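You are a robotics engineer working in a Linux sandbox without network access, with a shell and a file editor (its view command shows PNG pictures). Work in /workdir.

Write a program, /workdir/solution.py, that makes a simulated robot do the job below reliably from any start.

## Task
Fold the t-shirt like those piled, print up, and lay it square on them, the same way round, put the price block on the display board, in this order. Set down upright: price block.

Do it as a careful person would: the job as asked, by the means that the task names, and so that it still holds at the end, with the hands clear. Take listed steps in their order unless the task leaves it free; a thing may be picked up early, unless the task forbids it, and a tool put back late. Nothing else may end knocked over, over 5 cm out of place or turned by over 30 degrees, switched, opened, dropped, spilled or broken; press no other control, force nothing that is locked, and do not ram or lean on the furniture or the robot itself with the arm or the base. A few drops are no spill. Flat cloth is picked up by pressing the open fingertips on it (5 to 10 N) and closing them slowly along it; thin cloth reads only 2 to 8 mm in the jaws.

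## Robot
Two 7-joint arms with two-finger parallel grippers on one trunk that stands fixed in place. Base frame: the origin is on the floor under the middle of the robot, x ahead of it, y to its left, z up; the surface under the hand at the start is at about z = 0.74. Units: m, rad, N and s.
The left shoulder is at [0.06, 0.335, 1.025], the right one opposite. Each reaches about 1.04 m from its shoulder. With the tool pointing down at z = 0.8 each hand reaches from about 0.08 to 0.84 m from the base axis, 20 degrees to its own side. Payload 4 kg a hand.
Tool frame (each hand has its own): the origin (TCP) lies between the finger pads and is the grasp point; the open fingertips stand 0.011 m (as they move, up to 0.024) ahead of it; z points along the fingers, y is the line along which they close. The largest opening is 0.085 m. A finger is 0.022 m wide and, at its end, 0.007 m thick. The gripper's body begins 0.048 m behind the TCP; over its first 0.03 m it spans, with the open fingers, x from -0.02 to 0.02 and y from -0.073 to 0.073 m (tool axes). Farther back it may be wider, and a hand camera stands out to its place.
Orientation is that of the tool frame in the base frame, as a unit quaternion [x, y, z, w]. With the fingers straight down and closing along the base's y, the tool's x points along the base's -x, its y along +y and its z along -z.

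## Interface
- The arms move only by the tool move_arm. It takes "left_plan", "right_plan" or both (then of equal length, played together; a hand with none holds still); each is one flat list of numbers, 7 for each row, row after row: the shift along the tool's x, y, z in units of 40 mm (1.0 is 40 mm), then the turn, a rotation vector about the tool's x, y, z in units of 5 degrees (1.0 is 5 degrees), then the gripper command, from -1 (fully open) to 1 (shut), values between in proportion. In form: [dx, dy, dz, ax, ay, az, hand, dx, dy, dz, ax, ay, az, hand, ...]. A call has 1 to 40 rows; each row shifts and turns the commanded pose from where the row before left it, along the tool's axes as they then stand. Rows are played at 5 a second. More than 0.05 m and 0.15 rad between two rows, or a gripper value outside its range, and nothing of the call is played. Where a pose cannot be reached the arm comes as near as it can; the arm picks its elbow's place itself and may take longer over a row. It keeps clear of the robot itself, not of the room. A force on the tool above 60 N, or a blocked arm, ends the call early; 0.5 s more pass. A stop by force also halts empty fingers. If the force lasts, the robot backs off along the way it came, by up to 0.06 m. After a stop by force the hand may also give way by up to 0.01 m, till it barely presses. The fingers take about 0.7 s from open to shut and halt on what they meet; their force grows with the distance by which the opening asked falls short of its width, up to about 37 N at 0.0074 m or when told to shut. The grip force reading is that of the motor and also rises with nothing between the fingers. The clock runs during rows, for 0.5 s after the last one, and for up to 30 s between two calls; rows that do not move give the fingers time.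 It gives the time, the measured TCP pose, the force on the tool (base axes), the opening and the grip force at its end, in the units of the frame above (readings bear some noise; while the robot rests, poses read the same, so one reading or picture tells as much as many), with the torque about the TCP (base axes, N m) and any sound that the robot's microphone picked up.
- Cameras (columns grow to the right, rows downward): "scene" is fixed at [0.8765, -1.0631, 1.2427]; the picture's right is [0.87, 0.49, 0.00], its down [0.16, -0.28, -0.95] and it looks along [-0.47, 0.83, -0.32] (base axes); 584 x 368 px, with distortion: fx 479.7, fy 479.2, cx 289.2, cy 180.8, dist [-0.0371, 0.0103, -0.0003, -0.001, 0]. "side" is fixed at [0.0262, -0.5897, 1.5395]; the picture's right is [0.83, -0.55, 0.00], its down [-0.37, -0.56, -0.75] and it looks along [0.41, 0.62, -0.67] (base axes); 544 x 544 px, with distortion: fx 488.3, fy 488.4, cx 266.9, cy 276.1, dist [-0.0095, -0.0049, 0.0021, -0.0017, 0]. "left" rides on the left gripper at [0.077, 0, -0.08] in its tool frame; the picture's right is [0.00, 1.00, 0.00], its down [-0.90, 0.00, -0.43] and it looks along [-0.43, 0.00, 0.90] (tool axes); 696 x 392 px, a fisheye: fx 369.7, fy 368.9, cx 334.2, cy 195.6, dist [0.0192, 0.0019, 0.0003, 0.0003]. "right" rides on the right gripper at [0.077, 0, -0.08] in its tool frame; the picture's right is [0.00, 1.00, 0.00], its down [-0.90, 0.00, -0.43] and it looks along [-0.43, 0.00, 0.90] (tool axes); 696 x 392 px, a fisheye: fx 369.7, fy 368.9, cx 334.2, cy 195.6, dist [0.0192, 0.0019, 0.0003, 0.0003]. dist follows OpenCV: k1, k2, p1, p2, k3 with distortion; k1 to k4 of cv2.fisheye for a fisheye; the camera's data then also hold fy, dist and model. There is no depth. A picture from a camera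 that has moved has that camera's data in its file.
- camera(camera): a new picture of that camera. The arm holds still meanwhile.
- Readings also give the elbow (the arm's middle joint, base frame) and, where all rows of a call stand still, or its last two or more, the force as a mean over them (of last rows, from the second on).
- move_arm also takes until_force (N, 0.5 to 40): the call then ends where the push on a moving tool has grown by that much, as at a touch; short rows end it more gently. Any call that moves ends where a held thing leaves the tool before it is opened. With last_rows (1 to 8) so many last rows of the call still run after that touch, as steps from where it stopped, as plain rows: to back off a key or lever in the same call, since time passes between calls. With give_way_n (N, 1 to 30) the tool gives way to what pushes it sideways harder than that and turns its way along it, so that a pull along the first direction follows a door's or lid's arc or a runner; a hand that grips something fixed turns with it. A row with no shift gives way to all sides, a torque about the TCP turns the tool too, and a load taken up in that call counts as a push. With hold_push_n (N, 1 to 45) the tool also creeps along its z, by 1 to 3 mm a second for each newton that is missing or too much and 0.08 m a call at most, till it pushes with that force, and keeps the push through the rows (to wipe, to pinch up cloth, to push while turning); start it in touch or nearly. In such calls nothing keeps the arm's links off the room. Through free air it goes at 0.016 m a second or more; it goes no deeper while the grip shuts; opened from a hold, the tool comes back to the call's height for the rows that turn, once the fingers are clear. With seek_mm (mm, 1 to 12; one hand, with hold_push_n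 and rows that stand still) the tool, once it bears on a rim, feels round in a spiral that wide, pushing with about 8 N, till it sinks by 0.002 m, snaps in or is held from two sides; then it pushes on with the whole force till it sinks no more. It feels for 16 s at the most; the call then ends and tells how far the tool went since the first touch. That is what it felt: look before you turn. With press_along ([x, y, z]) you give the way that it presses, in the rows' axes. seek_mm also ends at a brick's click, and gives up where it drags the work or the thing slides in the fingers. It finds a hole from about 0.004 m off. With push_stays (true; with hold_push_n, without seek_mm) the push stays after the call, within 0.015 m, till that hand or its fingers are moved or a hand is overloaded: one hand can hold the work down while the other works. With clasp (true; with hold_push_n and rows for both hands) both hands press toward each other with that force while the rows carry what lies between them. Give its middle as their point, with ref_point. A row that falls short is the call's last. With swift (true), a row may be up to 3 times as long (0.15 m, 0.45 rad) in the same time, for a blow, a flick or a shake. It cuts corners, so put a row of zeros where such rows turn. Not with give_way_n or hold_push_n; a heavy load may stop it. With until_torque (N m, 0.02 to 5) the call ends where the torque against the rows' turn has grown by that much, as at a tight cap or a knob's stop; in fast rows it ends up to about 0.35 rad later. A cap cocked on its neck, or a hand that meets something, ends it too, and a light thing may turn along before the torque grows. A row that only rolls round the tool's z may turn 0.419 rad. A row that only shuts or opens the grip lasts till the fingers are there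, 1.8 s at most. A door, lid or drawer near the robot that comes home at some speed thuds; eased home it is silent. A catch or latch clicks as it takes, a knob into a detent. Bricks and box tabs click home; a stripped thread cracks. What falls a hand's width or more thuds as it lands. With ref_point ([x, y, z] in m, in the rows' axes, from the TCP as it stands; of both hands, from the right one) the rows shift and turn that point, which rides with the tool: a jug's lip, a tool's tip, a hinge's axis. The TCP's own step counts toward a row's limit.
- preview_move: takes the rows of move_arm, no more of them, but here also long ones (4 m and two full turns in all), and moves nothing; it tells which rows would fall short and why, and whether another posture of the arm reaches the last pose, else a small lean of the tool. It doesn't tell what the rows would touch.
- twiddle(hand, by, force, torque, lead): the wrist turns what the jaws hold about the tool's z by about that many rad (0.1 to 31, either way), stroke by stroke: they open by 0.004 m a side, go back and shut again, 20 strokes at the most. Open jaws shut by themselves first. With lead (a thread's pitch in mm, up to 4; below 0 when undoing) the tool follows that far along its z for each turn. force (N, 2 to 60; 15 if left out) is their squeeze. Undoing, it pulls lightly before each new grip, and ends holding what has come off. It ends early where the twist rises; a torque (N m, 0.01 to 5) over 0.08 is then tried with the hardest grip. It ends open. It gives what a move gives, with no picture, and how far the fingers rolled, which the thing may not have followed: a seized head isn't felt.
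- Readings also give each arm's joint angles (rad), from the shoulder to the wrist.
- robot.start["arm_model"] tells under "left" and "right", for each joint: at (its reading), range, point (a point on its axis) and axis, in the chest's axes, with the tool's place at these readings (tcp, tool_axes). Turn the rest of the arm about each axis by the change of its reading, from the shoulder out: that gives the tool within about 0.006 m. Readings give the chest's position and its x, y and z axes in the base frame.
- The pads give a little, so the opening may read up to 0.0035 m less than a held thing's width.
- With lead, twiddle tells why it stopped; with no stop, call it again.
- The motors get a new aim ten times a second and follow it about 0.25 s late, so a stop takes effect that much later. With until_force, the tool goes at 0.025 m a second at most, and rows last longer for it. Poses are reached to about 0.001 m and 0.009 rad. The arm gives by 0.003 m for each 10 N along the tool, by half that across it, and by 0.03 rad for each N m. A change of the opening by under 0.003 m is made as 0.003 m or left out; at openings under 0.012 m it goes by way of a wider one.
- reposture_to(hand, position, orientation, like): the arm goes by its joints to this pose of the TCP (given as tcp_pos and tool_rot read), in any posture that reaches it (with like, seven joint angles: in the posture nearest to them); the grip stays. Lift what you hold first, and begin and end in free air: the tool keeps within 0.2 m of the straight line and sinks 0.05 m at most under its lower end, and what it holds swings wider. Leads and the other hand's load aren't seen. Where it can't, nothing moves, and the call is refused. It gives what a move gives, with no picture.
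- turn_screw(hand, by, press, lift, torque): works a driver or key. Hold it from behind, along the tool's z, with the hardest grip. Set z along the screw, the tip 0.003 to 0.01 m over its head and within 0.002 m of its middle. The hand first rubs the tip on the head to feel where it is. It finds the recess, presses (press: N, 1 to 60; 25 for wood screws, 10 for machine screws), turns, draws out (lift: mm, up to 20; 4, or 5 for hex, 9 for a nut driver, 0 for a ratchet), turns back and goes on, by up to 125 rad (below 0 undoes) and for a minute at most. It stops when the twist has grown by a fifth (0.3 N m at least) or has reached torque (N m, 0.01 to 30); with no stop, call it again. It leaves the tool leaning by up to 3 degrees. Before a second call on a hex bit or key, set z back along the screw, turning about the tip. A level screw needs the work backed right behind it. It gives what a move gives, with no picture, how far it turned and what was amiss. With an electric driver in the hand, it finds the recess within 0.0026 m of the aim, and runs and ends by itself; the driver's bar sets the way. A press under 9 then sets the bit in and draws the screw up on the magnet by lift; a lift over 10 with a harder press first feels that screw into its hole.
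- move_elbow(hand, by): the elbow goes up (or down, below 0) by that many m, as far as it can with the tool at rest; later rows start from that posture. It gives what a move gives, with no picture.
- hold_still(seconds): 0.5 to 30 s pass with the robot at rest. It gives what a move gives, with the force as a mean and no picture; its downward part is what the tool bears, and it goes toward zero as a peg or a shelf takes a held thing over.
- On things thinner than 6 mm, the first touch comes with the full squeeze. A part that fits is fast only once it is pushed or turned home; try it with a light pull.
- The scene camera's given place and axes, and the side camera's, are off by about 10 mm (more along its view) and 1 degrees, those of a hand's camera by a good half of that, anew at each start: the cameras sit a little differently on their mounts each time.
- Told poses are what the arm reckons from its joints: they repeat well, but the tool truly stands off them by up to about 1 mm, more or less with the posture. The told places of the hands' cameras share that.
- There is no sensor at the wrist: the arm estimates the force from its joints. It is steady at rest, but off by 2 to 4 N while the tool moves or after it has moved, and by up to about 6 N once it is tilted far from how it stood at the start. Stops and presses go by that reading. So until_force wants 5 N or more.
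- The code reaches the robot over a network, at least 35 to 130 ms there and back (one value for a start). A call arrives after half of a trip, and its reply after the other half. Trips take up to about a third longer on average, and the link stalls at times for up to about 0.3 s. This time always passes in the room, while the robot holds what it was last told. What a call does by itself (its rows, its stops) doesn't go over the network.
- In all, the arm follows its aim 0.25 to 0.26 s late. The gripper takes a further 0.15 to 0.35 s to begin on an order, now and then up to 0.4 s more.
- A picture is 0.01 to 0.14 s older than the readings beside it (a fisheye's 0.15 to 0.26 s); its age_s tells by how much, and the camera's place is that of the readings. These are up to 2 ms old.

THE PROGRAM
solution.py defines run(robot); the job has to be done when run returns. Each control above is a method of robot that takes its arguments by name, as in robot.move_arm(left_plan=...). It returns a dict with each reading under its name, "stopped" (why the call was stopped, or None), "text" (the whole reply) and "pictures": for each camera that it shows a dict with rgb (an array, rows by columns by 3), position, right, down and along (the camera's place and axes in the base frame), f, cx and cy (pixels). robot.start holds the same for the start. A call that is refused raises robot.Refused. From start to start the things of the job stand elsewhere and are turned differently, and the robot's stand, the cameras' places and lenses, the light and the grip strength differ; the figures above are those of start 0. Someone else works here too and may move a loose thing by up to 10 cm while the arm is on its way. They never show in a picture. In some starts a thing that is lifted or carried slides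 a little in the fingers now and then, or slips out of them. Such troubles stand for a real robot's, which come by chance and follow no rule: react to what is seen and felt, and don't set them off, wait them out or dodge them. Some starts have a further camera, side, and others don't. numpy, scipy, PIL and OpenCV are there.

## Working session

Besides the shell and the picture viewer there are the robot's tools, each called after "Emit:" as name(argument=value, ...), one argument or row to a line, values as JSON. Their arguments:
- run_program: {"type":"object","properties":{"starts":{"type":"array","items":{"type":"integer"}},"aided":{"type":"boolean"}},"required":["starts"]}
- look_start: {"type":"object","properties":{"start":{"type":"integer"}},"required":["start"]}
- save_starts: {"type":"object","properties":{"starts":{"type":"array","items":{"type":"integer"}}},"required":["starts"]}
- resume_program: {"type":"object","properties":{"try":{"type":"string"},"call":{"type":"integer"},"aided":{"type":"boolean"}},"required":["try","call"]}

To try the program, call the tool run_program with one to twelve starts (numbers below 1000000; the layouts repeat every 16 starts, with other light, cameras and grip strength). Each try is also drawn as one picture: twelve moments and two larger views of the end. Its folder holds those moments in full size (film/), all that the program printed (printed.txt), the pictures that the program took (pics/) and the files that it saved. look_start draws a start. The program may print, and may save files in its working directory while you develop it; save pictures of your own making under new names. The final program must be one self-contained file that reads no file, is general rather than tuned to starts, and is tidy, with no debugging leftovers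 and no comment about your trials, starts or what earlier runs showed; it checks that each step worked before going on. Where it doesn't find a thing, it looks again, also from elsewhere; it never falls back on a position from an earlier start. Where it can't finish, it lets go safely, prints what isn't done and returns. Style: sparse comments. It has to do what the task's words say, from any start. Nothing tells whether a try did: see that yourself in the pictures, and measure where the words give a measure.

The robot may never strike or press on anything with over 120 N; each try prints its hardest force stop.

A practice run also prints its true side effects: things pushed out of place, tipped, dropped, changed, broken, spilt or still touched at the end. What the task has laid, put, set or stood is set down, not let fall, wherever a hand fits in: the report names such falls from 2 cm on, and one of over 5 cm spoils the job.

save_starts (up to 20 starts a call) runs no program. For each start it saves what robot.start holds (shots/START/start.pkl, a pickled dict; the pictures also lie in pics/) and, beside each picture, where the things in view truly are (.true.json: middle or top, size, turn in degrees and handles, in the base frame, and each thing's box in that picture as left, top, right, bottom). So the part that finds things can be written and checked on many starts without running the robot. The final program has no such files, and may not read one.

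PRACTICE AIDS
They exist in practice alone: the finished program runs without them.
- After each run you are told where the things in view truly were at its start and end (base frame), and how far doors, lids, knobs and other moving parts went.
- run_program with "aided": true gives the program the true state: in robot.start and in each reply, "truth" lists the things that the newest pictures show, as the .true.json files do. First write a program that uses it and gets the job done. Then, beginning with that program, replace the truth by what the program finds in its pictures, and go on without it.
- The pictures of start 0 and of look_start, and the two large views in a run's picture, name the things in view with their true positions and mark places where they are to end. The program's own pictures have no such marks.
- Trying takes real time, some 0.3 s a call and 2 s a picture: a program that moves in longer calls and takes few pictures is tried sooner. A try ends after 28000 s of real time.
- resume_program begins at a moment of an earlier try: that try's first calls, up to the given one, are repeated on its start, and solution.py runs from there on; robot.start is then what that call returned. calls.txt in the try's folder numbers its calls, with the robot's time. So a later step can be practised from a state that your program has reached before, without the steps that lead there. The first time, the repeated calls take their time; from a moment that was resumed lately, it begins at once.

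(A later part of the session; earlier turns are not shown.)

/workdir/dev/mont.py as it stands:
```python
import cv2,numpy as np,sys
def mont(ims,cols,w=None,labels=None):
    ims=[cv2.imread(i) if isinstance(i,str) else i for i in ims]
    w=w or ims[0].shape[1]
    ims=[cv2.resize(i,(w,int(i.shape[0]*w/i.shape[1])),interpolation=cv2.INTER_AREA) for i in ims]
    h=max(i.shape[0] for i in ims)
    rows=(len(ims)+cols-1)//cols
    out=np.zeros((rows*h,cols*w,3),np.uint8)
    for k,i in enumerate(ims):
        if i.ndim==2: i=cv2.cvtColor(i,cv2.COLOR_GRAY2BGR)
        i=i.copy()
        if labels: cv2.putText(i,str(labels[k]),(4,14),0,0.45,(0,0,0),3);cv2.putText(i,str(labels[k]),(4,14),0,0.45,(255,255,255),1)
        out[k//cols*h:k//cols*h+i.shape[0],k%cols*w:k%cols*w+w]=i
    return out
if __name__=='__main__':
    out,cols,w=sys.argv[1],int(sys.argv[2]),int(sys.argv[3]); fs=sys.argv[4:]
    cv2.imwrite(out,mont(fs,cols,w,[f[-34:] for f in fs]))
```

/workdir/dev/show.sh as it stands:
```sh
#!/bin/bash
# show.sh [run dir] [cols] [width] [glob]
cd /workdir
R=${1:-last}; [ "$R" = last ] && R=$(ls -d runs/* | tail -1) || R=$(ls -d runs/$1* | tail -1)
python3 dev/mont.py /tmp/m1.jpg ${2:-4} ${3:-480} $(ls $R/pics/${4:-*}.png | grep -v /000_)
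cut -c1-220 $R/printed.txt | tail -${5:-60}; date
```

Emit:
run_program(
  starts=[14],
  aided=true,
)

```text
start 14: the program ran to its end; ended at 35 s after 19 calls; force stops 0; side effects: kids tee is still touched; picture: runs/003_start14/film.png
truly, at the start (base frame, m): yellow t-shirt middle [0.518, 0.024, 0.772], its own corners (two of the hem, then the upper outer ends) [[0.447, -0.013, 0.741], [0.51, 0.024, 0.741], [0.603, -0.046, 0.741], [0.436, 0.071, 0.741]], the middle of its top edge [0.604, 0.037, 0.745], 20% lying open; price block middle [0.414, 0.911, 0.758], turned -81.0 degrees; display board top [0.381, 0.712, 0.752], turned -105.0 degrees; folded yellow t-shirt middle [0.539, 0.667, 0.783], turned -105.0 degrees; folded yellow t-shirt middle [0.542, 0.669, 0.762], turned -106.0 degrees; display board middle [0.507, 0.678, 0.746], turned -105.0 degrees
truly, at the end (base frame, m): yellow t-shirt middle [0.526, 0.197, 0.823], its own corners (two of the hem, then the upper outer ends) [[0.441, 0.205, 0.742], [0.492, 0.15, 0.741], [0.595, 0.106, 0.742], [0.519, 0.243, 1.009]], the middle of its top edge [0.589, 0.246, 0.781], 18% lying open; price block middle [0.414, 0.911, 0.758], turned -81.0 degrees; display board top [0.381, 0.712, 0.752], turned -105.0 degrees
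56, -0.0649, 0.8814] w=0.0401 ff=0.1 F=[2.3, 1.0, -2.6] stopped in row 32 (left hand): the force on the tool changed by as much as was asked; the commanded pose now lies on the row's line, as far along as the tool got
shut t=23.4 real=131 | l [0.4319, 0.071, 0.7702] w=0.0053 ff=1.8 F=[-1.2, -2.6, 6.6] | r [0.5955, -0.065, 0.8815] w=0.0401 ff=0.1 F=[2.4, 1.0, -2.7] None
touch t=27.2 real=159 | l [0.4319, 0.071, 0.7702] w=0.0053 ff=2.6 F=[-1.1, -2.7, 6.6] | r [0.6012, -0.0557, 0.8267] w=0.0401 ff=0.1 F=[1.7, -0.7, 0.0] None
shut t=29.0 real=171 | l [0.4318, 0.071, 0.7702] w=0.0053 ff=2.5 F=[-1.2, -2.6, 6.6] | r [0.6013, -0.0558, 0.8217] w=0.0300 ff=0.1 F=[0.9, 0.4, 0.4] None
   truth [[0.447, -0.012, 0.741], [0.51, 0.024, 0.741], [0.603, -0.046, 0.741], [0.437, 0.069, 0.748]] [0.604, 0.037, 0.745] 0.2 0.848
   truth [[0.447, -0.012, 0.741], [0.51, 0.024, 0.741], [0.603, -0.046, 0.741], [0.437, 0.069, 0.748]] [0.604, 0.037, 0.745] 0.2 0.848
   truth [[0.447, -0.012, 0.741], [0.51, 0.024, 0.741], [0.603, -0.046, 0.741], [0.437, 0.069, 0.748]] [0.604, 0.037, 0.745] 0.2 0.848
lift t=30.7 real=191 | l [0.4318, 0.1011, 0.9172] w=0.0031 ff=21.9 F=[-0.1, -1.6, 0.0] | r [0.6021, -0.0873, 0.9707] w=0.0000 ff=17.8 F=[1.1, 1.1, -0.4] None
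   truth [[0.446, -0.012, 0.742], [0.509, 0.024, 0.741], [0.606, -0.043, 0.741], [0.437, 0.099, 0.895]] [0.563, 0.09, 0.742] 0.22 0.903
   truth [[0.446, -0.012, 0.742], [0.509, 0.024, 0.741], [0.606, -0.043, 0.741], [0.437, 0.1, 0.895]] [0.563, 0.09, 0.742] 0.22 0.903
lift t=33.3 real=219 | l [0.5125, 0.2366, 1.0292] w=0.0029 ff=21.9 F=[-0.8, 0.1, -0.9] | r [0.6008, -0.0506, 1.0664] w=0.0000 ff=17.3 F=[0.7, -0.2, -2.1] None
   truth [[0.441, 0.205, 0.742], [0.492, 0.15, 0.741], [0.595, 0.106, 0.742], [0.519, 0.242, 1.008]] [0.59, 0.246, 0.781] 0.18 1.015
   truth [[0.441, 0.205, 0.742], [0.492, 0.15, 0.741], [0.595, 0.106, 0.742], [0.519, 0.242, 1.008]] [0.589, 0.246, 0.781] 0.18 1.015
lift t=34.4 real=237 | l [0.5125, 0.2373, 1.0301] w=0.0029 ff=22.1 F=[-1.5, 0.7, -1.1] | r [0.6062, -0.0498, 1.0857] w=0.0000 ff=17.8 F=[0.2, 0.6, 0.4] None
   truth [[0.441, 0.205, 0.742], [0.492, 0.15, 0.741], [0.595, 0.106, 0.742], [0.519, 0.243, 1.009]] [0.589, 0.246, 0.781] 0.18 1.016
   truth [[0.441, 0.205, 0.742], [0.492, 0.15, 0.741], [0.595, 0.106, 0.742], [0.519, 0.243, 1.009]] [0.589, 0.246, 0.781] 0.18 1.016
   truth [[0.441, 0.205, 0.742], [0.492, 0.15, 0.741], [0.595, 0.106, 0.742], [0.519, 0.243, 1.009]] [0.589, 0.246, 0.781] 0.18 1.016
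```

```bash
cd /workdir; dev/show.sh
```

```text
[[ 0.447 -0.013  0.741]
 [ 0.51   0.024  0.741]
 [ 0.603 -0.046  0.741]
 [ 0.436  0.071  0.741]] [[0.405, 0.028, 0.744], [0.61, -0.064, 0.748], [0.627, 0.024, 0.742], [0.412, 0.085, 0.743]]
above t=7.4 real=9 | l [0.4336, 0.0956, 0.8813] w=0.0403 ff=0.1 F=[-1.5, -1.7, 1.4] | r [0.5953, -0.0642, 0.8801] w=0.0401 ff=0.0 F=[2.0, 1.2, -1.6] stopped in row 14 (left hand): the arm was blocked (arm near the other 
touch t=14.5 real=31 | l [0.4324, 0.0715, 0.7686] w=0.0408 ff=0.1 F=[-2.0, -1.6, 2.6] | r [0.5956, -0.0649, 0.8814] w=0.0401 ff=0.1 F=[2.3, 1.0, -2.6] stopped in row 32 (left hand): the force on the tool changed by as mu
shut t=23.4 real=131 | l [0.4319, 0.071, 0.7702] w=0.0053 ff=1.8 F=[-1.2, -2.6, 6.6] | r [0.5955, -0.065, 0.8815] w=0.0401 ff=0.1 F=[2.4, 1.0, -2.7] None
touch t=27.2 real=159 | l [0.4319, 0.071, 0.7702] w=0.0053 ff=2.6 F=[-1.1, -2.7, 6.6] | r [0.6012, -0.0557, 0.8267] w=0.0401 ff=0.1 F=[1.7, -0.7, 0.0] None
shut t=29.0 real=171 | l [0.4318, 0.071, 0.7702] w=0.0053 ff=2.5 F=[-1.2, -2.6, 6.6] | r [0.6013, -0.0558, 0.8217] w=0.0300 ff=0.1 F=[0.9, 0.4, 0.4] None
   truth [[0.447, -0.012, 0.741], [0.51, 0.024, 0.741], [0.603, -0.046, 0.741], [0.437, 0.069, 0.748]] [0.604, 0.037, 0.745] 0.2 0.848
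   truth [[0.447, -0.012, 0.741], [0.51, 0.024, 0.741], [0.603, -0.046, 0.741], [0.437, 0.069, 0.748]] [0.604, 0.037, 0.745] 0.2 0.848
   truth [[0.447, -0.012, 0.741], [0.51, 0.024, 0.741], [0.603, -0.046, 0.741], [0.437, 0.069, 0.748]] [0.604, 0.037, 0.745] 0.2 0.848
lift t=30.7 real=191 | l [0.4318, 0.1011, 0.9172] w=0.0031 ff=21.9 F=[-0.1, -1.6, 0.0] | r [0.6021, -0.0873, 0.9707] w=0.0000 ff=17.8 F=[1.1, 1.1, -0.4] None
   truth [[0.446, -0.012, 0.742], [0.509, 0.024, 0.741], [0.606, -0.043, 0.741], [0.437, 0.099, 0.895]] [0.563, 0.09, 0.742] 0.22 0.903
   truth [[0.446, -0.012, 0.742], [0.509, 0.024, 0.741], [0.606, -0.043, 0.741], [0.437, 0.1, 0.895]] [0.563, 0.09, 0.742] 0.22 0.903
lift t=33.3 real=219 | l [0.5125, 0.2366, 1.0292] w=0.0029 ff=21.9 F=[-0.8, 0.1, -0.9] | r [0.6008, -0.0506, 1.0664] w=0.0000 ff=17.3 F=[0.7, -0.2, -2.1] None
   truth [[0.441, 0.205, 0.742], [0.492, 0.15, 0.741], [0.595, 0.106, 0.742], [0.519, 0.242, 1.008]] [0.59, 0.246, 0.781] 0.18 1.015
   truth [[0.441, 0.205, 0.742], [0.492, 0.15, 0.741], [0.595, 0.106, 0.742], [0.519, 0.242, 1.008]] [0.589, 0.246, 0.781] 0.18 1.015
lift t=34.4 real=237 | l [0.5125, 0.2373, 1.0301] w=0.0029 ff=22.1 F=[-1.5, 0.7, -1.1] | r [0.6062, -0.0498, 1.0857] w=0.0000 ff=17.8 F=[0.2, 0.6, 0.4] None
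   truth [[0.441, 0.205, 0.742], [0.492, 0.15, 0.741], [0.595, 0.106, 0.742], [0.519, 0.243, 1.009]] [0.589, 0.246, 0.781] 0.18 1.016
   truth [[0.441, 0.205, 0.742], [0.492, 0.15, 0.741], [0.595, 0.106, 0.742], [0.519, 0.243, 1.009]] [0.589, 0.246, 0.781] 0.18 1.016
   truth [[0.441, 0.205, 0.742], [0.492, 0.15, 0.741], [0.595, 0.106, 0.742], [0.519, 0.243, 1.009]] [0.589, 0.246, 0.781] 0.18 1.016
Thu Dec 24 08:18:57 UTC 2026
```

View /tmp/m1.jpg

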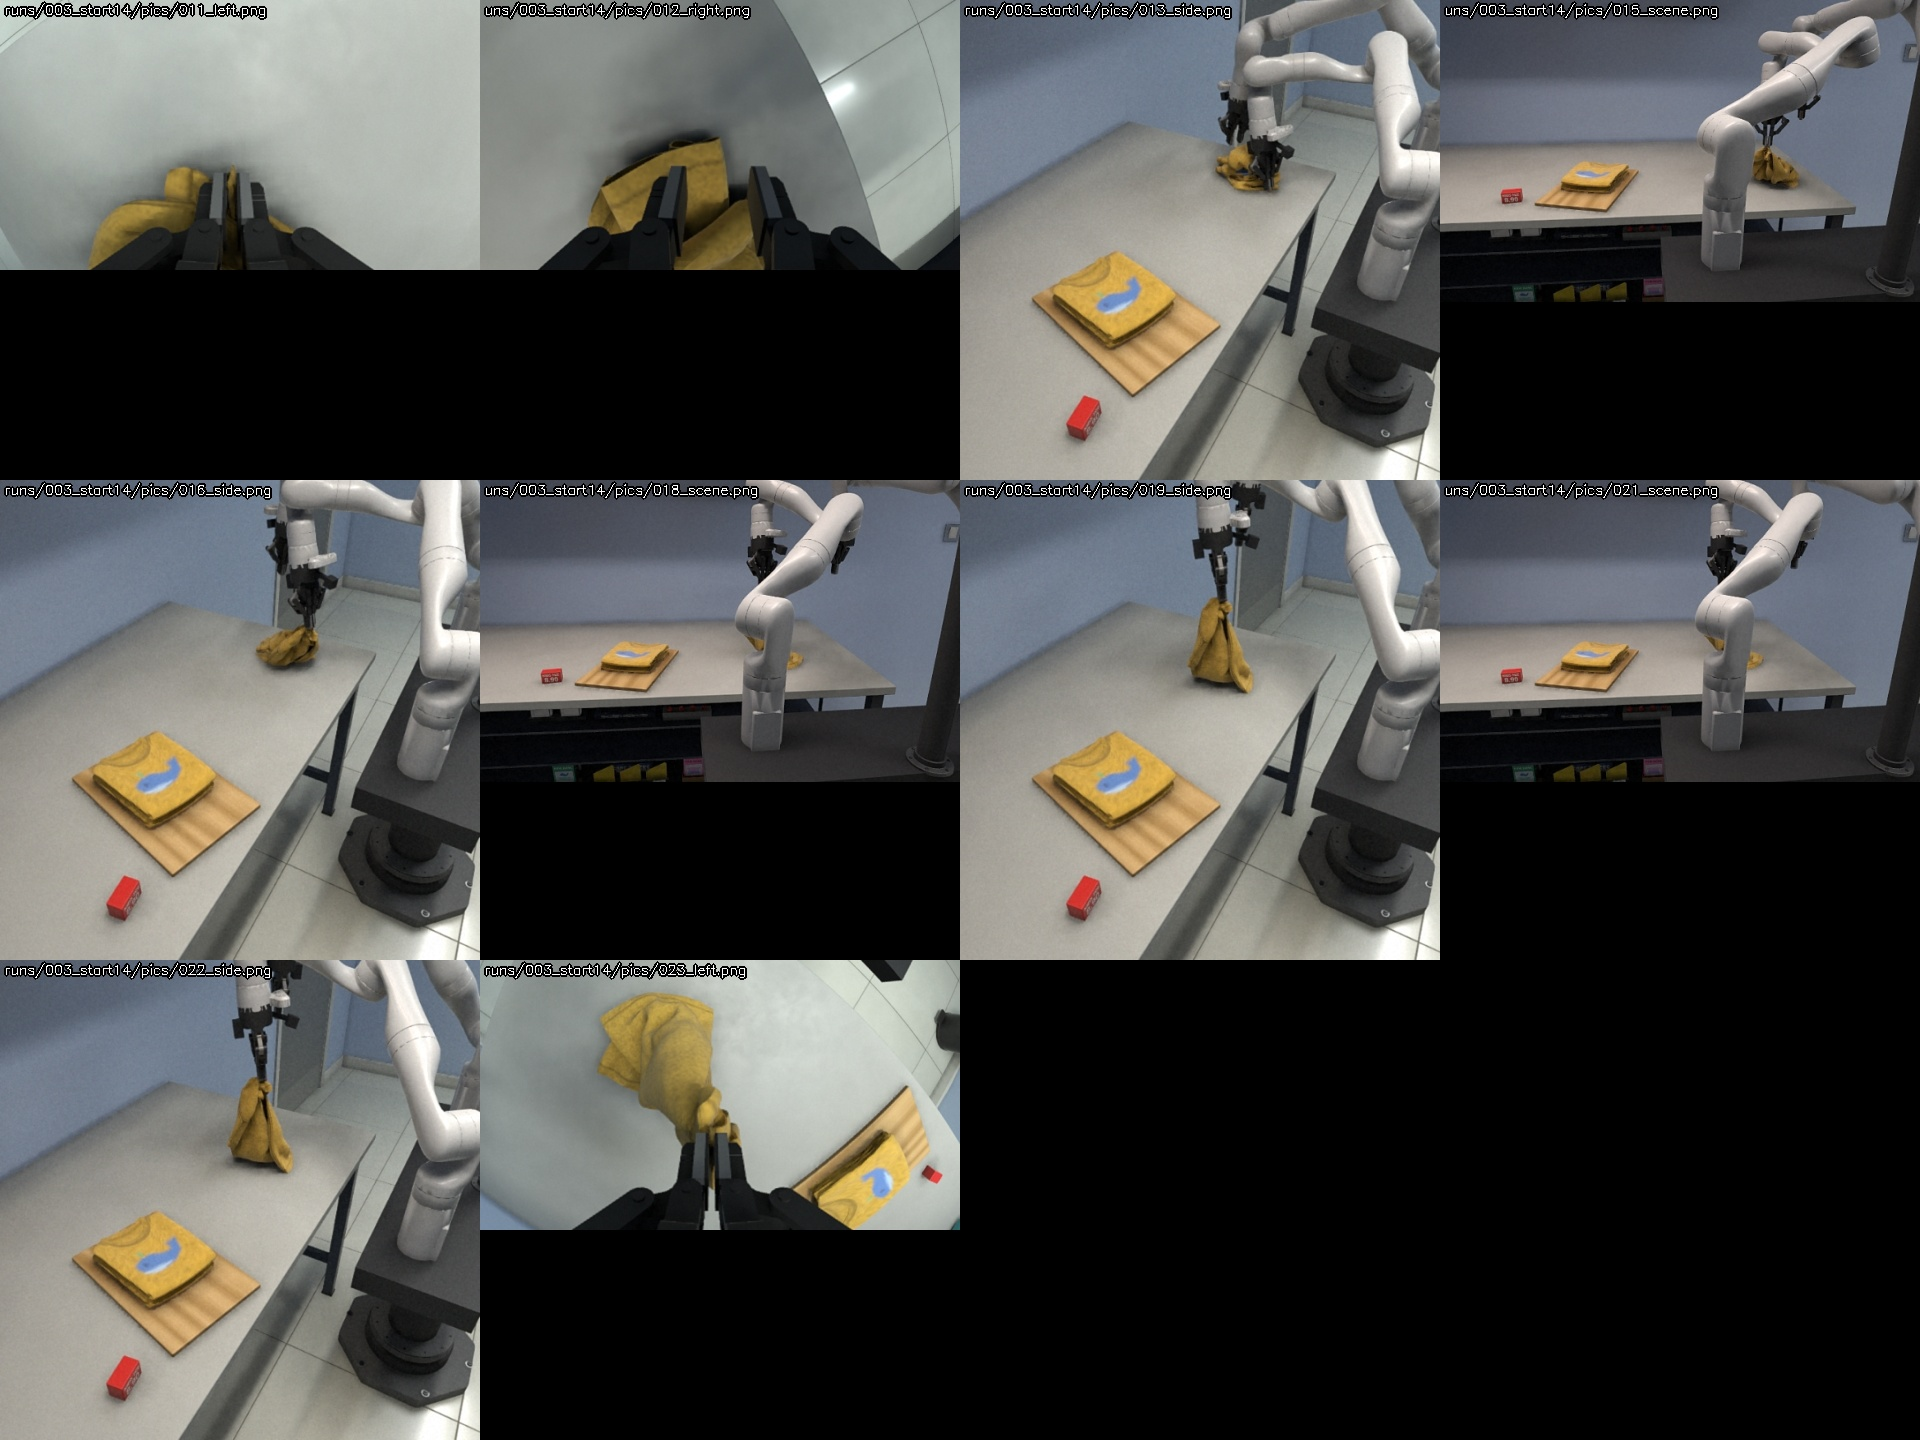

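```bash
cd /workdir; cat > dev/core1.py <<'E'
import time
import numpy as np
import cv2
from scipy.spatial.transform import Rotation as Rot

HANDS = ("left", "right")
SHOULDER = {"left": np.array([0.06, 0.335, 1.025]), "right": np.array([0.06, -0.335, 1.025])}
FLIP = np.diag([1.0, -1.0, -1.0])
TZ = 0.74

def unit(a):
    return np.array([np.cos(np.radians(a)), np.sin(np.radians(a))])
def azim(v):
    return float(np.degrees(np.arctan2(v[1], v[0])))
def wrap(a, half=180):
    return (a + half) % (2 * half) - half
def frame(o):
    """o = (lean x, lean y, spin), degrees"""
    return (Rot.from_rotvec([o[1], -o[0], 0], degrees=True) * Rot.from_euler("z", o[2], degrees=True)).as_matrix() @ FLIP
def tip_ahead(w):
    s = (w / 2 - 0.005) / 0.057
    return 0.024 - 0.057 * (1 - np.sqrt(1 - s * s))
def tip_drop(o, w):
    R = frame(o)
    return abs(R[2, 0]) * 0.011 + abs(R[2, 1]) * (w / 2 + 0.007)
def reach_lean(h, p, limit=0.70):
    d = np.array(p[:2]) - SHOULDER[h][:2]
    z = p[2] if len(p) > 2 else TZ
    for a in range(0, 80):
        if np.hypot(np.linalg.norm(d) - 0.333 * np.sin(np.radians(a)), z + 0.333 * np.cos(np.radians(a)) - 1.025) < limit:
            break
    return a, azim(d)
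def W(xy, z, o, w):
    """state: fingertip x, y, height of the lowest tip corner over the table, lean x, lean y, spin, opening"""
    return np.array([xy[0], xy[1], z, o[0], o[1], o[2], w], float)
def O(lean, az, spin):
    return np.array([*(lean * unit(az)), spin])
def tcp_of(s):
    R = frame(s[3:6]); w = max(s[6], 0)
    return np.array([s[0], s[1], TZ + s[2] + tip_drop(s[3:6], w)]) - R[:, 2] * tip_ahead(w), R

class Bot:
    def __init__(self, robot):
        self.r = robot
        self.s = robot.start
        self.w = {h: (0.0 if self.width(h) < 0.015 else min(self.width(h), 0.085)) for h in HANDS}
        self.t0 = time.time()
        self.cmd = {h: (self.pos(h), self.rot(h)) for h in HANDS}
        self.st = {h: self.measure(h) for h in HANDS}
        self.tr = None
        self.note(self.s)
    def note(self, r):
        for t in r.get("truth", []):
            if t["name"] == "yellow t-shirt": self.tr = t
    def pos(self, h): return np.array(self.s[h + "_tcp_pos"], float)
    def rot(self, h): return Rot.from_quat(self.s[h + "_tool_rot"]).as_matrix()
    def width(self, h): return self.s[h + "_gripper_width"]
    def measure(self, h):
        R = self.rot(h); z = R[:, 2]
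        lean = np.degrees(np.arccos(np.clip(-z[2], -1, 1))) * unit(azim(z))
        spin = azim((frame([*lean, 0]) @ FLIP).T @ R[:, 0])
        q7 = np.degrees(self.s[h + "_joint angles"][6]) * (-1 if h == "left" else 1)
        ref = azim(self.pos(h) - SHOULDER[h]) + q7
        o = [*lean, ref + wrap(spin - ref)]
        w = self.w[h]
        tip = self.pos(h) + z * tip_ahead(w)
        return W(tip, tip[2] - TZ - tip_drop(o, w), o, w)
    def log(self, tag=""):
        s = self.s
        print(f"{tag} t={s['t']:.1f} real={time.time()-self.t0:.0f}", *[f"| {h[0]} e={np.round(1000*(self.pos(h)-self.cmd[h][0]),1).tolist()} w={self.width(h)*1000:.1f} ff={s[h+'_finger_force']} F={s[h+'_ft_force']}" for h in HANDS])
    def play(self, tracks, **kw):
        n = max(len(t) for t in tracks.values())
        for a in range(0, n, 40):
            plans = {}
            for h, tr in tracks.items():
                tr = list(tr) + [tr[-1]] * (n - len(tr))
                p, R = self.cmd[h]
                rows = []
                for s in tr[a:a + 40]:
                    q, Q = tcp_of(s)
                    rows += list(R.T @ (q - p) / 0.04) + list(np.degrees(Rot.from_matrix(R.T @ Q).as_rotvec()) / 5) + [np.clip(1 - 2 * s[6] / 0.085, -1, 1)]
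                    p, R = q, Q
                self.w[h], self.cmd[h], self.st[h] = s[6], (p, R), s
                plans[h + "_plan"] = [float(v) for v in rows]
            self.s = self.r.move_arm(**plans, **kw)
            self.note(self.s)
            extra = [l for l in self.s["text"].split("\n") if not l.startswith(("t:", "left_", "right_", "chest", "left joints", "right joints"))]
            if extra: print("   !!", extra, self.s["left_joint angles"], self.s["right_joint angles"])
            for h in HANDS:
                if self.s["stopped"] or np.linalg.norm(self.pos(h) - self.cmd[h][0]) > 0.012:
                    self.cmd[h] = (self.pos(h), self.rot(h)); self.st[h] = self.measure(h)
            if self.s["stopped"]:
                break
        return self.s
    def go(self, left=None, right=None, step=0.045, turn=8, **kw):
        """each hand: list of states; step: one value or one for each leg (>=1: number of rows)"""
        ways = {h: (w if isinstance(w, list) else [w]) for h, w in (("left", left), ("right", right)) if w is not None}
        cur = {h: self.st[h] for h in ways}
        tracks = {h: [] for h in ways}
        for k in range(max(len(w) for w in ways.values())):
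            st = step[min(k, len(step) - 1)] if isinstance(step, (list, tuple)) else step
            nxt = {h: w[min(k, len(w) - 1)] for h, w in ways.items()}
            n = int(st) if st >= 1 else max(1, *[int(np.ceil(max(np.linalg.norm(tcp_of(nxt[h])[0] - tcp_of(cur[h])[0]) / st, np.linalg.norm(nxt[h][3:6] - cur[h][3:6]) / turn * 1.1))) for h in ways])
            for h in ways:
                tracks[h] += [cur[h] + (nxt[h] - cur[h]) * i / n for i in range(1, n + 1)]
            cur = nxt
        return self.play(tracks, **kw)
    def fast(self, **kw):
        return self.go(step=0.08, turn=16, swift=True, **kw)
    def cam(self, *names):
        for name in names:
            r = self.r.camera(camera=name)
            self.note(r)
        if self.tr: print("   truth", self.tr["own_corners"], self.tr["neck"], self.tr["lies_open"], self.tr["top_z"])
        return r["pictures"][name]

def truth(s, name):
    return [t for t in s["truth"] if t["name"] == name]

def pinch_way(p, o, w, z=0.0):
    return [W(p, 0.025, o, w), W(p, z + 0.004, o, w), W(p, z, o, w), W(p, z - 0.001, o, 0.0), W(p, z, o, 0.0)]
PINCH_STEPS = [0.045, 1, 1, 4, 2]

def view(h, xy, z=0.42, spin=0):
    return W(xy, z, O(25, spin, spin), 0.085)
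E
cat > dev/e3.py <<'E'
def run(robot):
    b = Bot(robot)
    oc = np.array(b.tr["own_corners"])[:, :2]
    c0 = b.tr["centre"]
    key = {0.53: 0, 0.443: 4, 0.707: 6, 0.518: 14}[c0[0]]
    xe, ye = {0: (0.295, -0.545), 4: (0.285, -0.735), 6: (0.485, -0.54), 14: (0.285, -0.14)}[key]
    yc = ye + 0.33
    a, az = reach_lean("left", oc[3]); oL = O(max(a, 15), az, az)
    a2, az2 = reach_lean("right", oc[2]); oR = O(a2, az2, az2)
    b.fast(left=[W(oc[3] + [0, 0.2], 0.25, oL, 0.04)], right=[W(oc[2] + [0.05, -0.15], 0.3, oR, 0.04)]); b.log("pre")
    b.go(left=[W(oc[3], 0.1, oL, 0.04)] + pinch_way(oc[3], oL, 0.04), step=[0.045] + PINCH_STEPS); b.log("pinchL")
    b.go(left=[W(oc[3] + [0, 0.03], 0.08, oL, 0), W(oc[3] + [0, 0.15], 0.12, oL, 0)], right=[b.st["right"], W(oc[2], 0.15, oR, 0.04)]); b.log("pull")
    b.cam("right")
    oc = np.array(b.tr["own_corners"])[:, :2]
    b.go(right=[W(oc[2], 0.08, oR, 0.04)] + pinch_way(oc[2], oR, 0.04), step=[0.045] + PINCH_STEPS); b.log("pinchR")
    def pair(x, z, half, lean, inw=20):
        return W([x, yc + half], z, [lean, -inw, -60], 0), W([x, yc - half], z, [lean, inw, 60], 0)
    def both(ps, **kw):
        b.go(left=[p[0] for p in ps], right=[p[1] for p in ps], **kw)
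    up = [b.st[h].copy() for h in HANDS]
    for u in up: u[2] = 0.2
    both([up, pair(xe + 0.3, 0.35, 0.2, 30), pair(xe + 0.3, 0.52, 0.22, 45)]); b.log("hang")
    b.cam("scene", "side")
    if key in (0, 6):
        both([pair(xe + 0.04, 0.46, 0.23, 60), pair(xe + 0.1, 0.3, 0.23, 45), pair(xe + 0.3, 0.1, 0.23, 35), pair(xe + 0.45, 0.01, 0.24, 40 if key == 6 else 20)]); b.log("laid")
    else:
        both([pair(xe + 0.55, 0.46, 0.23, 60), pair(xe + 0.48, 0.3, 0.23, 45), pair(xe + 0.28, 0.1, 0.23, 25), pair(xe + 0.1, 0.01, 0.24, 0)]); b.log("laid")
    op = [b.st[h] + [0, 0, 0.002, 0, 0, 0, 0.04] for h in HANDS]
    up = [s + [0, 0, 0.1, 0, 0, 0, 0] for s in op]
    both([op, op, up], step=[2, 1, 0.04]); b.log("open")
    b.fast(left=view("left", [xe + 0.3, yc + 0.45]), right=view("right", [xe + 0.25, yc])); b.log("view")
    b.cam("right", "scene"); b.log("end")
E
cat dev/core1.py dev/e3.py > solution.py
cat > dev/show.sh <<'E'
#!/bin/bash
# show.sh nlast [cols] [width] [glob] [lines]
cd /workdir
RS=$(ls -d runs/* | tail -${1:-1})
python3 dev/mont.py /tmp/m1.jpg ${2:-4} ${3:-480} $(for R in $RS; do ls $R/pics/${4:-*}.png | grep -v /000_; done)
for R in $RS; do echo $R; cut -c1-330 $R/printed.txt | tail -${5:-40}; done; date
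E
python3 - <<'E'
s=open('/workdir/dev/mont.py').read()
s=s.replace("    h=max(i.shape[0] for i in ims)\n","    h=int(np.median([i.shape[0] for i in ims])*1.0) if len(set(i.shape[0] for i in ims))==1 else min(max(i.shape[0] for i in ims),int(w*0.68))\n    ims=[i if i.shape[0]<=h else cv2.resize(i,(int(w*h/i.shape[0]),h),interpolation=cv2.INTER_AREA) for i in ims]\n").replace("k%cols*w+w]","k%cols*w+i.shape[1]]")
open('/workdir/dev/mont.py','w').write(s)
E
```

```text
(no output)
```

Emit:
run_program(
  starts=[0,4,6,14],
  aided=true,
)

```text
start 0: the program ran to its end; ended at 41 s after 13 calls; force stops 0; side effects: none; picture: runs/004_start0/film.png
truly, at the start (base frame, m): yellow t-shirt middle [0.53, -0.367, 0.772], its own corners (two of the hem, then the upper outer ends) [[0.456, -0.396, 0.741], [0.523, -0.366, 0.741], [0.608, -0.445, 0.741], [0.454, -0.311, 0.741]], the middle of its top edge [0.617, -0.363, 0.745], 20% lying open; price block middle [0.403, 0.467, 0.758], turned -84.0 degrees; display board top [0.376, 0.209, 0.752], turned -74.0 degrees; folded yellow t-shirt middle [0.534, 0.253, 0.783], turned -73.0 degrees; folded yellow t-shirt middle [0.536, 0.256, 0.762], turned -74.0 degrees; display board middle [0.501, 0.245, 0.746], turned -74.0 degrees
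truly, at the end (base frame, m): yellow t-shirt middle [0.664, -0.215, 0.748], its own corners (two of the hem, then the upper outer ends) [[0.486, -0.046, 0.748], [0.469, -0.343, 0.742], [0.753, -0.457, 0.746], [0.754, 0.004, 0.755]], the middle of its top edge [0.675, -0.222, 0.742], 70% lying open; price block middle [0.403, 0.467, 0.758], turned -84.0 degrees; display board top [0.376, 0.209, 0.752], turned -74.0 degrees; folded yellow t-shirt middle [0.534, 0.253, 0.783], turned -73.0 degrees; folded yellow t-shirt middle [0.536, 0.256, 0.762], turned -74.0 degrees; display board middle [0.501, 0.245, 0.746], turned -74.0 degrees
   !! ['right hand out of reach, approached as far as the arm can: row 14 (row 14: joint 4, 6 at its end (1 is at the shoulder); short by 0.007 m and 0.052 rad)'] [0.733, 0.511, -0.127, 1.319, 0.014, 1.058, 0.183] [-0.417, 1.065, -0.178, 0.042, 0.171, 2.035, 0.264]
pre t=3.8 real=4 | l e=[0.1, -0.7, -0.2] w=40.0 ff=0.1 F=[-0.6, -1.3, 0.7] | r e=[-3.8, 6.2, -0.5] w=40.0 ff=0.1 F=[-1.8, -0.3, -0.1]
pinchL t=13.7 real=75 | l e=[0.0, -0.8, 2.8] w=3.7 ff=25.1 F=[2.1, -0.8, 4.1] | r e=[-4.0, 6.1, 0.0] w=40.0 ff=0.0 F=[-1.6, -0.2, -0.1]
pull t=16.5 real=94 | l e=[-0.9, 0.3, 0.1] w=3.7 ff=24.7 F=[0.0, -2.6, 0.4] | r e=[0.0, 0.0, 0.0] w=40.0 ff=0.0 F=[-1.1, -0.6, -2.3]
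   truth [[0.435, -0.362, 0.742], [0.493, -0.328, 0.742], [0.596, -0.385, 0.741], [0.456, -0.167, 0.862]] [0.554, -0.27, 0.747] 0.25 0.877
pinchR t=26.1 real=169 | l e=[-0.7, 0.0, -0.2] w=3.7 ff=25.7 F=[0.3, -3.8, 0.9] | r e=[0.9, 0.8, 2.3] w=3.2 ff=11.3 F=[1.0, 0.7, 3.5]
hang t=30.8 real=203 | l e=[-1.1, -1.5, 1.2] w=3.2 ff=24.1 F=[-2.1, -7.4, -2.5] | r e=[0.3, 3.4, 1.5] w=3.2 ff=12.0 F=[-1.2, 2.2, -1.0]
   truth [[0.595, -0.031, 1.015], [0.569, -0.313, 0.987], [0.597, -0.431, 1.272], [0.597, -0.003, 1.273]] [0.607, -0.22, 1.188] 0.15 1.288
laid t=36.3 real=242 | l e=[-0.8, -2.6, 1.0] w=3.2 ff=24.5 F=[-0.9, -4.8, 0.7] | r e=[0.3, 1.8, -0.9] w=3.2 ff=11.0 F=[-1.4, 2.5, -1.2]
open t=38.2 real=251 | l e=[-0.7, -0.7, 0.3] w=40.5 ff=0.0 F=[2.4, -3.2, 0.1] | r e=[-0.0, -0.4, 0.6] w=40.5 ff=0.1 F=[1.6, 1.4, -0.1]
view t=40.8 real=254 | l e=[-0.4, -0.6, -0.7] w=85.1 ff=0.1 F=[-0.8, -3.1, 0.9] | r e=[0.1, -0.7, -0.2] w=85.1 ff=0.0 F=[0.1, -1.6, -0.6]
   truth [[0.486, -0.046, 0.748], [0.469, -0.343, 0.742], [0.753, -0.457, 0.746], [0.754, 0.004, 0.755]] [0.675, -0.222, 0.742] 0.7 0.768
end t=40.8 real=256 | l e=[-0.4, -0.6, -0.7] w=85.1 ff=0.1 F=[-0.8, -3.1, 0.9] | r e=[0.1, -0.7, -0.2] w=85.1 ff=0.0 F=[0.1, -1.6, -0.6]

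start 4: the program ran to its end; ended at 44 s after 13 calls; force stops 0; side effects: none; picture: runs/004_start4/film.png
truly, at the start (base frame, m): yellow t-shirt middle [0.443, -0.579, 0.772], its own corners (two of the hem, then the upper outer ends) [[0.364, -0.569, 0.741], [0.437, -0.575, 0.741], [0.473, -0.685, 0.741], [0.403, -0.493, 0.741]], the middle of its top edge [0.521, -0.617, 0.745], 21% lying open; price block middle [0.411, 0.31, 0.758], turned -92.0 degrees; display board top [0.377, 0.084, 0.752], turned -88.0 degrees; folded yellow t-shirt middle [0.54, 0.087, 0.783], turned -88.0 degrees; display board middle [0.507, 0.088, 0.746], turned -88.0 degrees; folded yellow t-shirt middle [0.543, 0.09, 0.762], turned -89.0 degrees
truly, at the end (base frame, m): yellow t-shirt middle [0.455, -0.427, 0.746], its own corners (two of the hem, then the upper outer ends) [[0.632, -0.255, 0.748], [0.66, -0.54, 0.742], [0.394, -0.647, 0.754], [0.374, -0.212, 0.757]], the middle of its top edge [0.448, -0.44, 0.747], 69% lying open; price block middle [0.411, 0.31, 0.758], turned -92.0 degrees; display board top [0.377, 0.084, 0.752], turned -88.0 degrees; folded yellow t-shirt middle [0.54, 0.087, 0.783], turned -88.0 degrees; folded yellow t-shirt middle [0.543, 0.09, 0.762], turned -89.0 degrees; display board middle [0.507, 0.088, 0.746], turned -88.0 degrees
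   !! ['right hand out of reach, approached as far as the arm can: row 10 (row 10: joint 4, 6 at its end (1 is at the shoulder); short by 0.043 m and 0.244 rad)'] [1.18, 0.562, 0.264, 1.407, -0.447, 0.59, 0.469] [-0.791, 1.052, 0.384, 0.037, -0.379, 2.049, -0.14]
pre t=4.9 real=5 | l e=[0.2, 0.4, 0.3] w=40.3 ff=0.0 F=[-0.4, -0.4, 0.5] | r e=[0.0, 0.0, 0.0] w=40.0 ff=0.1 F=[1.0, -1.3, -0.8]
pinchL t=16.5 real=81 | l e=[-0.1, -0.6, 2.1] w=2.9 ff=28.1 F=[-0.8, 1.8, 3.0] | r e=[0.0, 0.2, -0.1] w=40.0 ff=0.1 F=[1.0, -1.3, -0.8]
pull t=19.5 real=101 | l e=[-0.6, 0.2, -0.1] w=2.9 ff=27.8 F=[-0.2, 0.5, 0.9] | r e=[-0.2, 0.3, 0.6] w=40.0 ff=0.1 F=[0.3, -2.0, 0.1]
   truth [[0.356, -0.569, 0.742], [0.419, -0.544, 0.741], [0.499, -0.625, 0.741], [0.404, -0.345, 0.868]] [0.524, -0.479, 0.743] 0.29 0.876
pinchR t=28.9 real=169 | l e=[-0.6, -0.1, -0.4] w=2.9 ff=28.3 F=[-0.2, 0.5, 0.7] | r e=[0.2, 0.1, 2.5] w=3.1 ff=9.1 F=[1.6, 0.6, 3.9]
hang t=34.3 real=201 | l e=[-0.2, -0.3, -0.4] w=2.9 ff=27.8 F=[-1.6, 2.1, 0.9] | r e=[0.4, 0.7, 0.6] w=3.1 ff=8.6 F=[-0.7, 0.9, 0.0]
   truth [[0.6, -0.258, 0.964], [0.573, -0.541, 0.946], [0.588, -0.622, 1.271], [0.585, -0.188, 1.272]] [0.634, -0.421, 1.194] 0.2 1.283
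laid t=39.6 real=233 | l e=[-0.8, -0.9, 1.1] w=2.9 ff=28.4 F=[1.7, -0.5, 0.6] | r e=[-1.6, 1.3, -0.7] w=3.1 ff=8.7 F=[-0.6, 0.7, 0.3]
open t=41.5 real=243 | l e=[-0.1, 0.2, 0.1] w=40.0 ff=0.0 F=[-1.8, 0.7, -0.5] | r e=[-0.1, 0.3, 0.7] w=40.0 ff=0.0 F=[-0.1, -0.9, -0.2]
view t=44.1 real=245 | l e=[-0.6, 0.7, -0.9] w=84.8 ff=0.1 F=[-2.1, 2.1, 0.8] | r e=[0.1, -0.0, -0.0] w=85.3 ff=0.0 F=[-1.4, 0.0, 1.1]
   truth [[0.632, -0.255, 0.748], [0.66, -0.54, 0.742], [0.394, -0.647, 0.754], [0.374, -0.212, 0.757]] [0.448, -0.44, 0.747] 0.69 0.771
end t=44.1 real=248 | l e=[-0.6, 0.7, -0.9] w=84.8 ff=0.1 F=[-2.1, 2.1, 0.8] | r e=[0.1, -0.0, -0.0] w=85.3 ff=0.0 F=[-1.4, 0.0, 1.1]

start 6: the program ran to its end; ended at 36 s after 13 calls; force stops 0; side effects: none; picture: runs/004_start6/film.png
truly, at the start (base frame, m): yellow t-shirt middle [0.707, -0.388, 0.772], its own corners (two of the hem, then the upper outer ends) [[0.63, -0.367, 0.741], [0.701, -0.383, 0.741], [0.722, -0.497, 0.741], [0.679, -0.298, 0.741]], the middle of its top edge [0.779, -0.436, 0.745], 20% lying open; price block middle [0.599, 0.504, 0.758], turned -114.0 degrees; display board top [0.57, 0.258, 0.752], turned -95.0 degrees
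truly, at the end (base frame, m): yellow t-shirt middle [0.877, -0.117, 0.75], its own corners (two of the hem, then the upper outer ends) [[0.67, -0.002, 0.742], [0.728, -0.307, 0.753], [0.984, -0.283, 0.754], [0.939, 0.048, 0.757]], the middle of its top edge [0.91, -0.154, 0.742], 62% lying open; price block middle [0.599, 0.504, 0.758], turned -114.0 degrees; display board top [0.57, 0.258, 0.752], turned -95.0 degrees; folded yellow t-shirt middle [0.732, 0.241, 0.783], turned -95.0 degrees; folded yellow t-shirt middle [0.735, 0.243, 0.762], turned -96.0 degrees; display board middle [0.699, 0.246, 0.746], turned -95.0 degrees
   !! ['right hand out of reach, approached as far as the arm can: row 10 (row 10: joint 4 at its end (1 is at the shoulder); short by 0.015 m and 0.087 rad)'] [0.176, 0.581, -0.6, 1.237, 0.3, 0.993, 0.728] [-0.265, 1.086, -0.192, 0.037, 0.185, 2.023, 1.073]
pre t=3.0 real=3 | l e=[0.0, 0.0, 0.0] w=52.9 ff=0.1 F=[-3.8, -3.1, 0.4] | r e=[0.0, 0.0, 0.0] w=52.9 ff=0.1 F=[0.1, 0.4, 0.4]
pinchL t=8.8 real=42 | l e=[-0.7, -1.4, 3.8] w=2.9 ff=31.2 F=[-3.2, -1.8, 6.0] | r e=[-0.3, 0.1, 0.9] w=52.9 ff=0.0 F=[-0.9, -0.3, 0.1]
pull t=11.7 real=69 | l e=[-0.4, -0.1, 0.1] w=2.9 ff=31.1 F=[-3.1, -1.7, 1.6] | r e=[0.4, -0.3, 0.5] w=39.6 ff=0.0 F=[0.1, 0.1, -0.6]
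   truth [[0.613, -0.332, 0.742], [0.687, -0.328, 0.741], [0.756, -0.424, 0.744], [0.682, -0.149, 0.862]] [0.79, -0.272, 0.742] 0.29 0.881
pinchR t=21.5 real=158 | l e=[-0.9, -0.3, -0.1] w=2.9 ff=31.1 F=[-2.1, -2.5, 1.3] | r e=[1.0, -0.2, 3.4] w=3.2 ff=13.1 F=[0.6, 0.2, 4.3]
   !! ['right hand out of reach, approached as far as the arm can: row 5 (row 5: joint 4 at its end (1 is at the shoulder); short by 0.021 m and 0.0 rad)'] [0.436, 0.824, -0.387, 1.091, 0.286, 0.679, 0.003] [-0.136, 1.246, -0.056, 0.023, 0.061, 1.868, -0.106]
hang t=23.8 real=176 | l e=[0.0, 0.0, 0.0] w=2.9 ff=30.5 F=[-2.5, -3.2, 0.0] | r e=[0.0, 0.0, 0.0] w=3.2 ff=12.2 F=[0.6, 0.6, 0.2]
   truth [[0.63, -0.275, 0.742], [0.705, -0.347, 0.754], [0.753, -0.425, 0.92], [0.682, -0.149, 0.943]] [0.784, -0.265, 0.805] 0.25 0.96
laid t=31.3 real=231 | l e=[-1.5, -7.9, 1.2] w=2.9 ff=30.5 F=[-3.5, -9.9, 1.8] | r e=[1.3, 6.7, 2.1] w=3.2 ff=13.6 F=[0.4, 7.2, 0.1]
open t=33.2 real=242 | l e=[0.0, -1.0, -0.3] w=40.7 ff=0.0 F=[-4.7, -1.0, 1.4] | r e=[0.4, 0.8, 0.6] w=40.3 ff=0.0 F=[-1.2, 1.1, 0.4]
view t=36.3 real=245 | l e=[0.8, -1.1, 0.5] w=85.3 ff=0.0 F=[-2.1, -3.0, 1.3] | r e=[-0.8, 0.1, -0.3] w=85.3 ff=0.2 F=[-1.1, -0.4, 1.5]
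   truth [[0.67, -0.002, 0.742], [0.728, -0.307, 0.753], [0.984, -0.283, 0.754], [0.939, 0.048, 0.757]] [0.91, -0.154, 0.742] 0.62 0.787
end t=36.3 real=248 | l e=[0.8, -1.1, 0.5] w=85.3 ff=0.0 F=[-2.1, -3.0, 1.3] | r e=[-0.8, 0.1, -0.3] w=85.3 ff=0.2 F=[-1.1, -0.4, 1.5]

start 14: the program ran to its end; ended at 33 s after 13 calls; force stops 0; side effects: none; picture: runs/004_start14/film.png
truly, at the start (base frame, m): yellow t-shirt middle [0.518, 0.024, 0.772], its own corners (two of the hem, then the upper outer ends) [[0.447, -0.013, 0.741], [0.51, 0.024, 0.741], [0.603, -0.046, 0.741], [0.436, 0.071, 0.741]], the middle of its top edge [0.604, 0.037, 0.745], 20% lying open; price block middle [0.414, 0.911, 0.758], turned -81.0 degrees; display board top [0.381, 0.712, 0.752], turned -105.0 degrees; folded yellow t-shirt middle [0.539, 0.667, 0.783], turned -105.0 degrees; folded yellow t-shirt middle [0.542, 0.669, 0.762], turned -106.0 degrees; display board middle [0.507, 0.678, 0.746], turned -105.0 degrees
truly, at the end (base frame, m): yellow t-shirt middle [0.447, 0.203, 0.747], its own corners (two of the hem, then the upper outer ends) [[0.61, 0.389, 0.751], [0.651, 0.081, 0.742], [0.388, -0.048, 0.751], [0.377, 0.405, 0.757]], the middle of its top edge [0.461, 0.176, 0.746], 67% lying open; price block middle [0.414, 0.911, 0.758], turned -81.0 degrees; display board top [0.381, 0.712, 0.752], turned -105.0 degrees; folded yellow t-shirt middle [0.539, 0.667, 0.783], turned -105.0 degrees; folded yellow t-shirt middle [0.542, 0.669, 0.762], turned -106.0 degrees; display board middle [0.507, 0.678, 0.746], turned -105.0 degrees
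pre t=3.8 real=4 | l e=[0.1, 0.0, -0.1] w=39.6 ff=0.1 F=[-1.0, -1.4, 0.4] | r e=[0.4, -0.1, 0.4] w=40.3 ff=0.1 F=[-0.8, 1.9, -2.4]
pinchL t=9.2 real=45 | l e=[0.1, -1.5, 1.8] w=4.8 ff=16.1 F=[-2.4, -3.3, 4.9] | r e=[0.2, 0.1, 0.2] w=40.3 ff=0.0 F=[0.2, 1.8, -2.4]
pull t=12.1 real=74 | l e=[-1.0, 0.1, -0.2] w=4.8 ff=15.5 F=[-2.1, -4.0, 1.0] | r e=[0.1, -0.7, 0.1] w=40.3 ff=0.0 F=[1.5, 0.9, -0.1]
   truth [[0.425, 0.025, 0.742], [0.482, 0.056, 0.742], [0.596, 0.003, 0.743], [0.436, 0.22, 0.87]] [0.548, 0.127, 0.744] 0.27 0.88
pinchR t=16.7 real=113 | l e=[-1.0, -0.0, -0.3] w=4.8 ff=16.2 F=[-2.0, -3.5, 0.7] | r e=[0.4, -0.2, 1.9] w=2.9 ff=21.4 F=[0.5, 1.5, 2.5]
hang t=20.9 real=152 | l e=[-1.0, -2.0, 1.2] w=4.3 ff=15.1 F=[0.7, -7.7, 1.4] | r e=[0.5, 0.7, 1.1] w=2.9 ff=22.2 F=[0.1, 5.0, -1.6]
   truth [[0.598, 0.38, 1.005], [0.573, 0.093, 0.974], [0.586, -0.03, 1.27], [0.58, 0.408, 1.277]] [0.6, 0.193, 1.192] 0.14 1.29
laid t=26.0 real=192 | l e=[0.3, -2.3, 0.9] w=4.1 ff=14.9 F=[2.1, -6.8, 2.2] | r e=[1.5, 1.6, 2.1] w=2.9 ff=21.6 F=[0.4, 7.7, 0.3]
open t=28.6 real=202 | l e=[-0.8, 0.2, 0.1] w=40.1 ff=0.0 F=[-0.6, -2.3, 0.0] | r e=[0.0, 0.0, -0.7] w=40.1 ff=0.1 F=[1.4, 1.1, 1.4]
   !! ['right hand out of reach, approached as far as the arm can: row 6 (row 6: joint 4 at its end (1 is at the shoulder); short by 0.02 m and 0.052 rad)'] [-1.025, 0.559, -0.777, 0.916, 0.216, 1.391, 0.414] [1.004, 0.944, 1.012, 0.037, -0.644, 1.894, -0.756]
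view t=32.3 real=205 | l e=[-0.2, -0.1, -0.2] w=85.2 ff=0.0 F=[-0.9, -3.1, 1.4] | r e=[0.0, 0.0, 0.0] w=84.7 ff=0.1 F=[0.7, 1.0, -1.3]
   truth [[0.61, 0.389, 0.751], [0.651, 0.081, 0.742], [0.388, -0.048, 0.751], [0.377, 0.405, 0.757]] [0.461, 0.176, 0.746] 0.67 0.77
end t=32.3 real=209 | l e=[-0.2, -0.1, -0.2] w=85.2 ff=0.0 F=[-0.9, -3.1, 1.4] | r e=[0.0, 0.0, 0.0] w=84.7 ff=0.1 F=[0.7, 1.0, -1.3]
```

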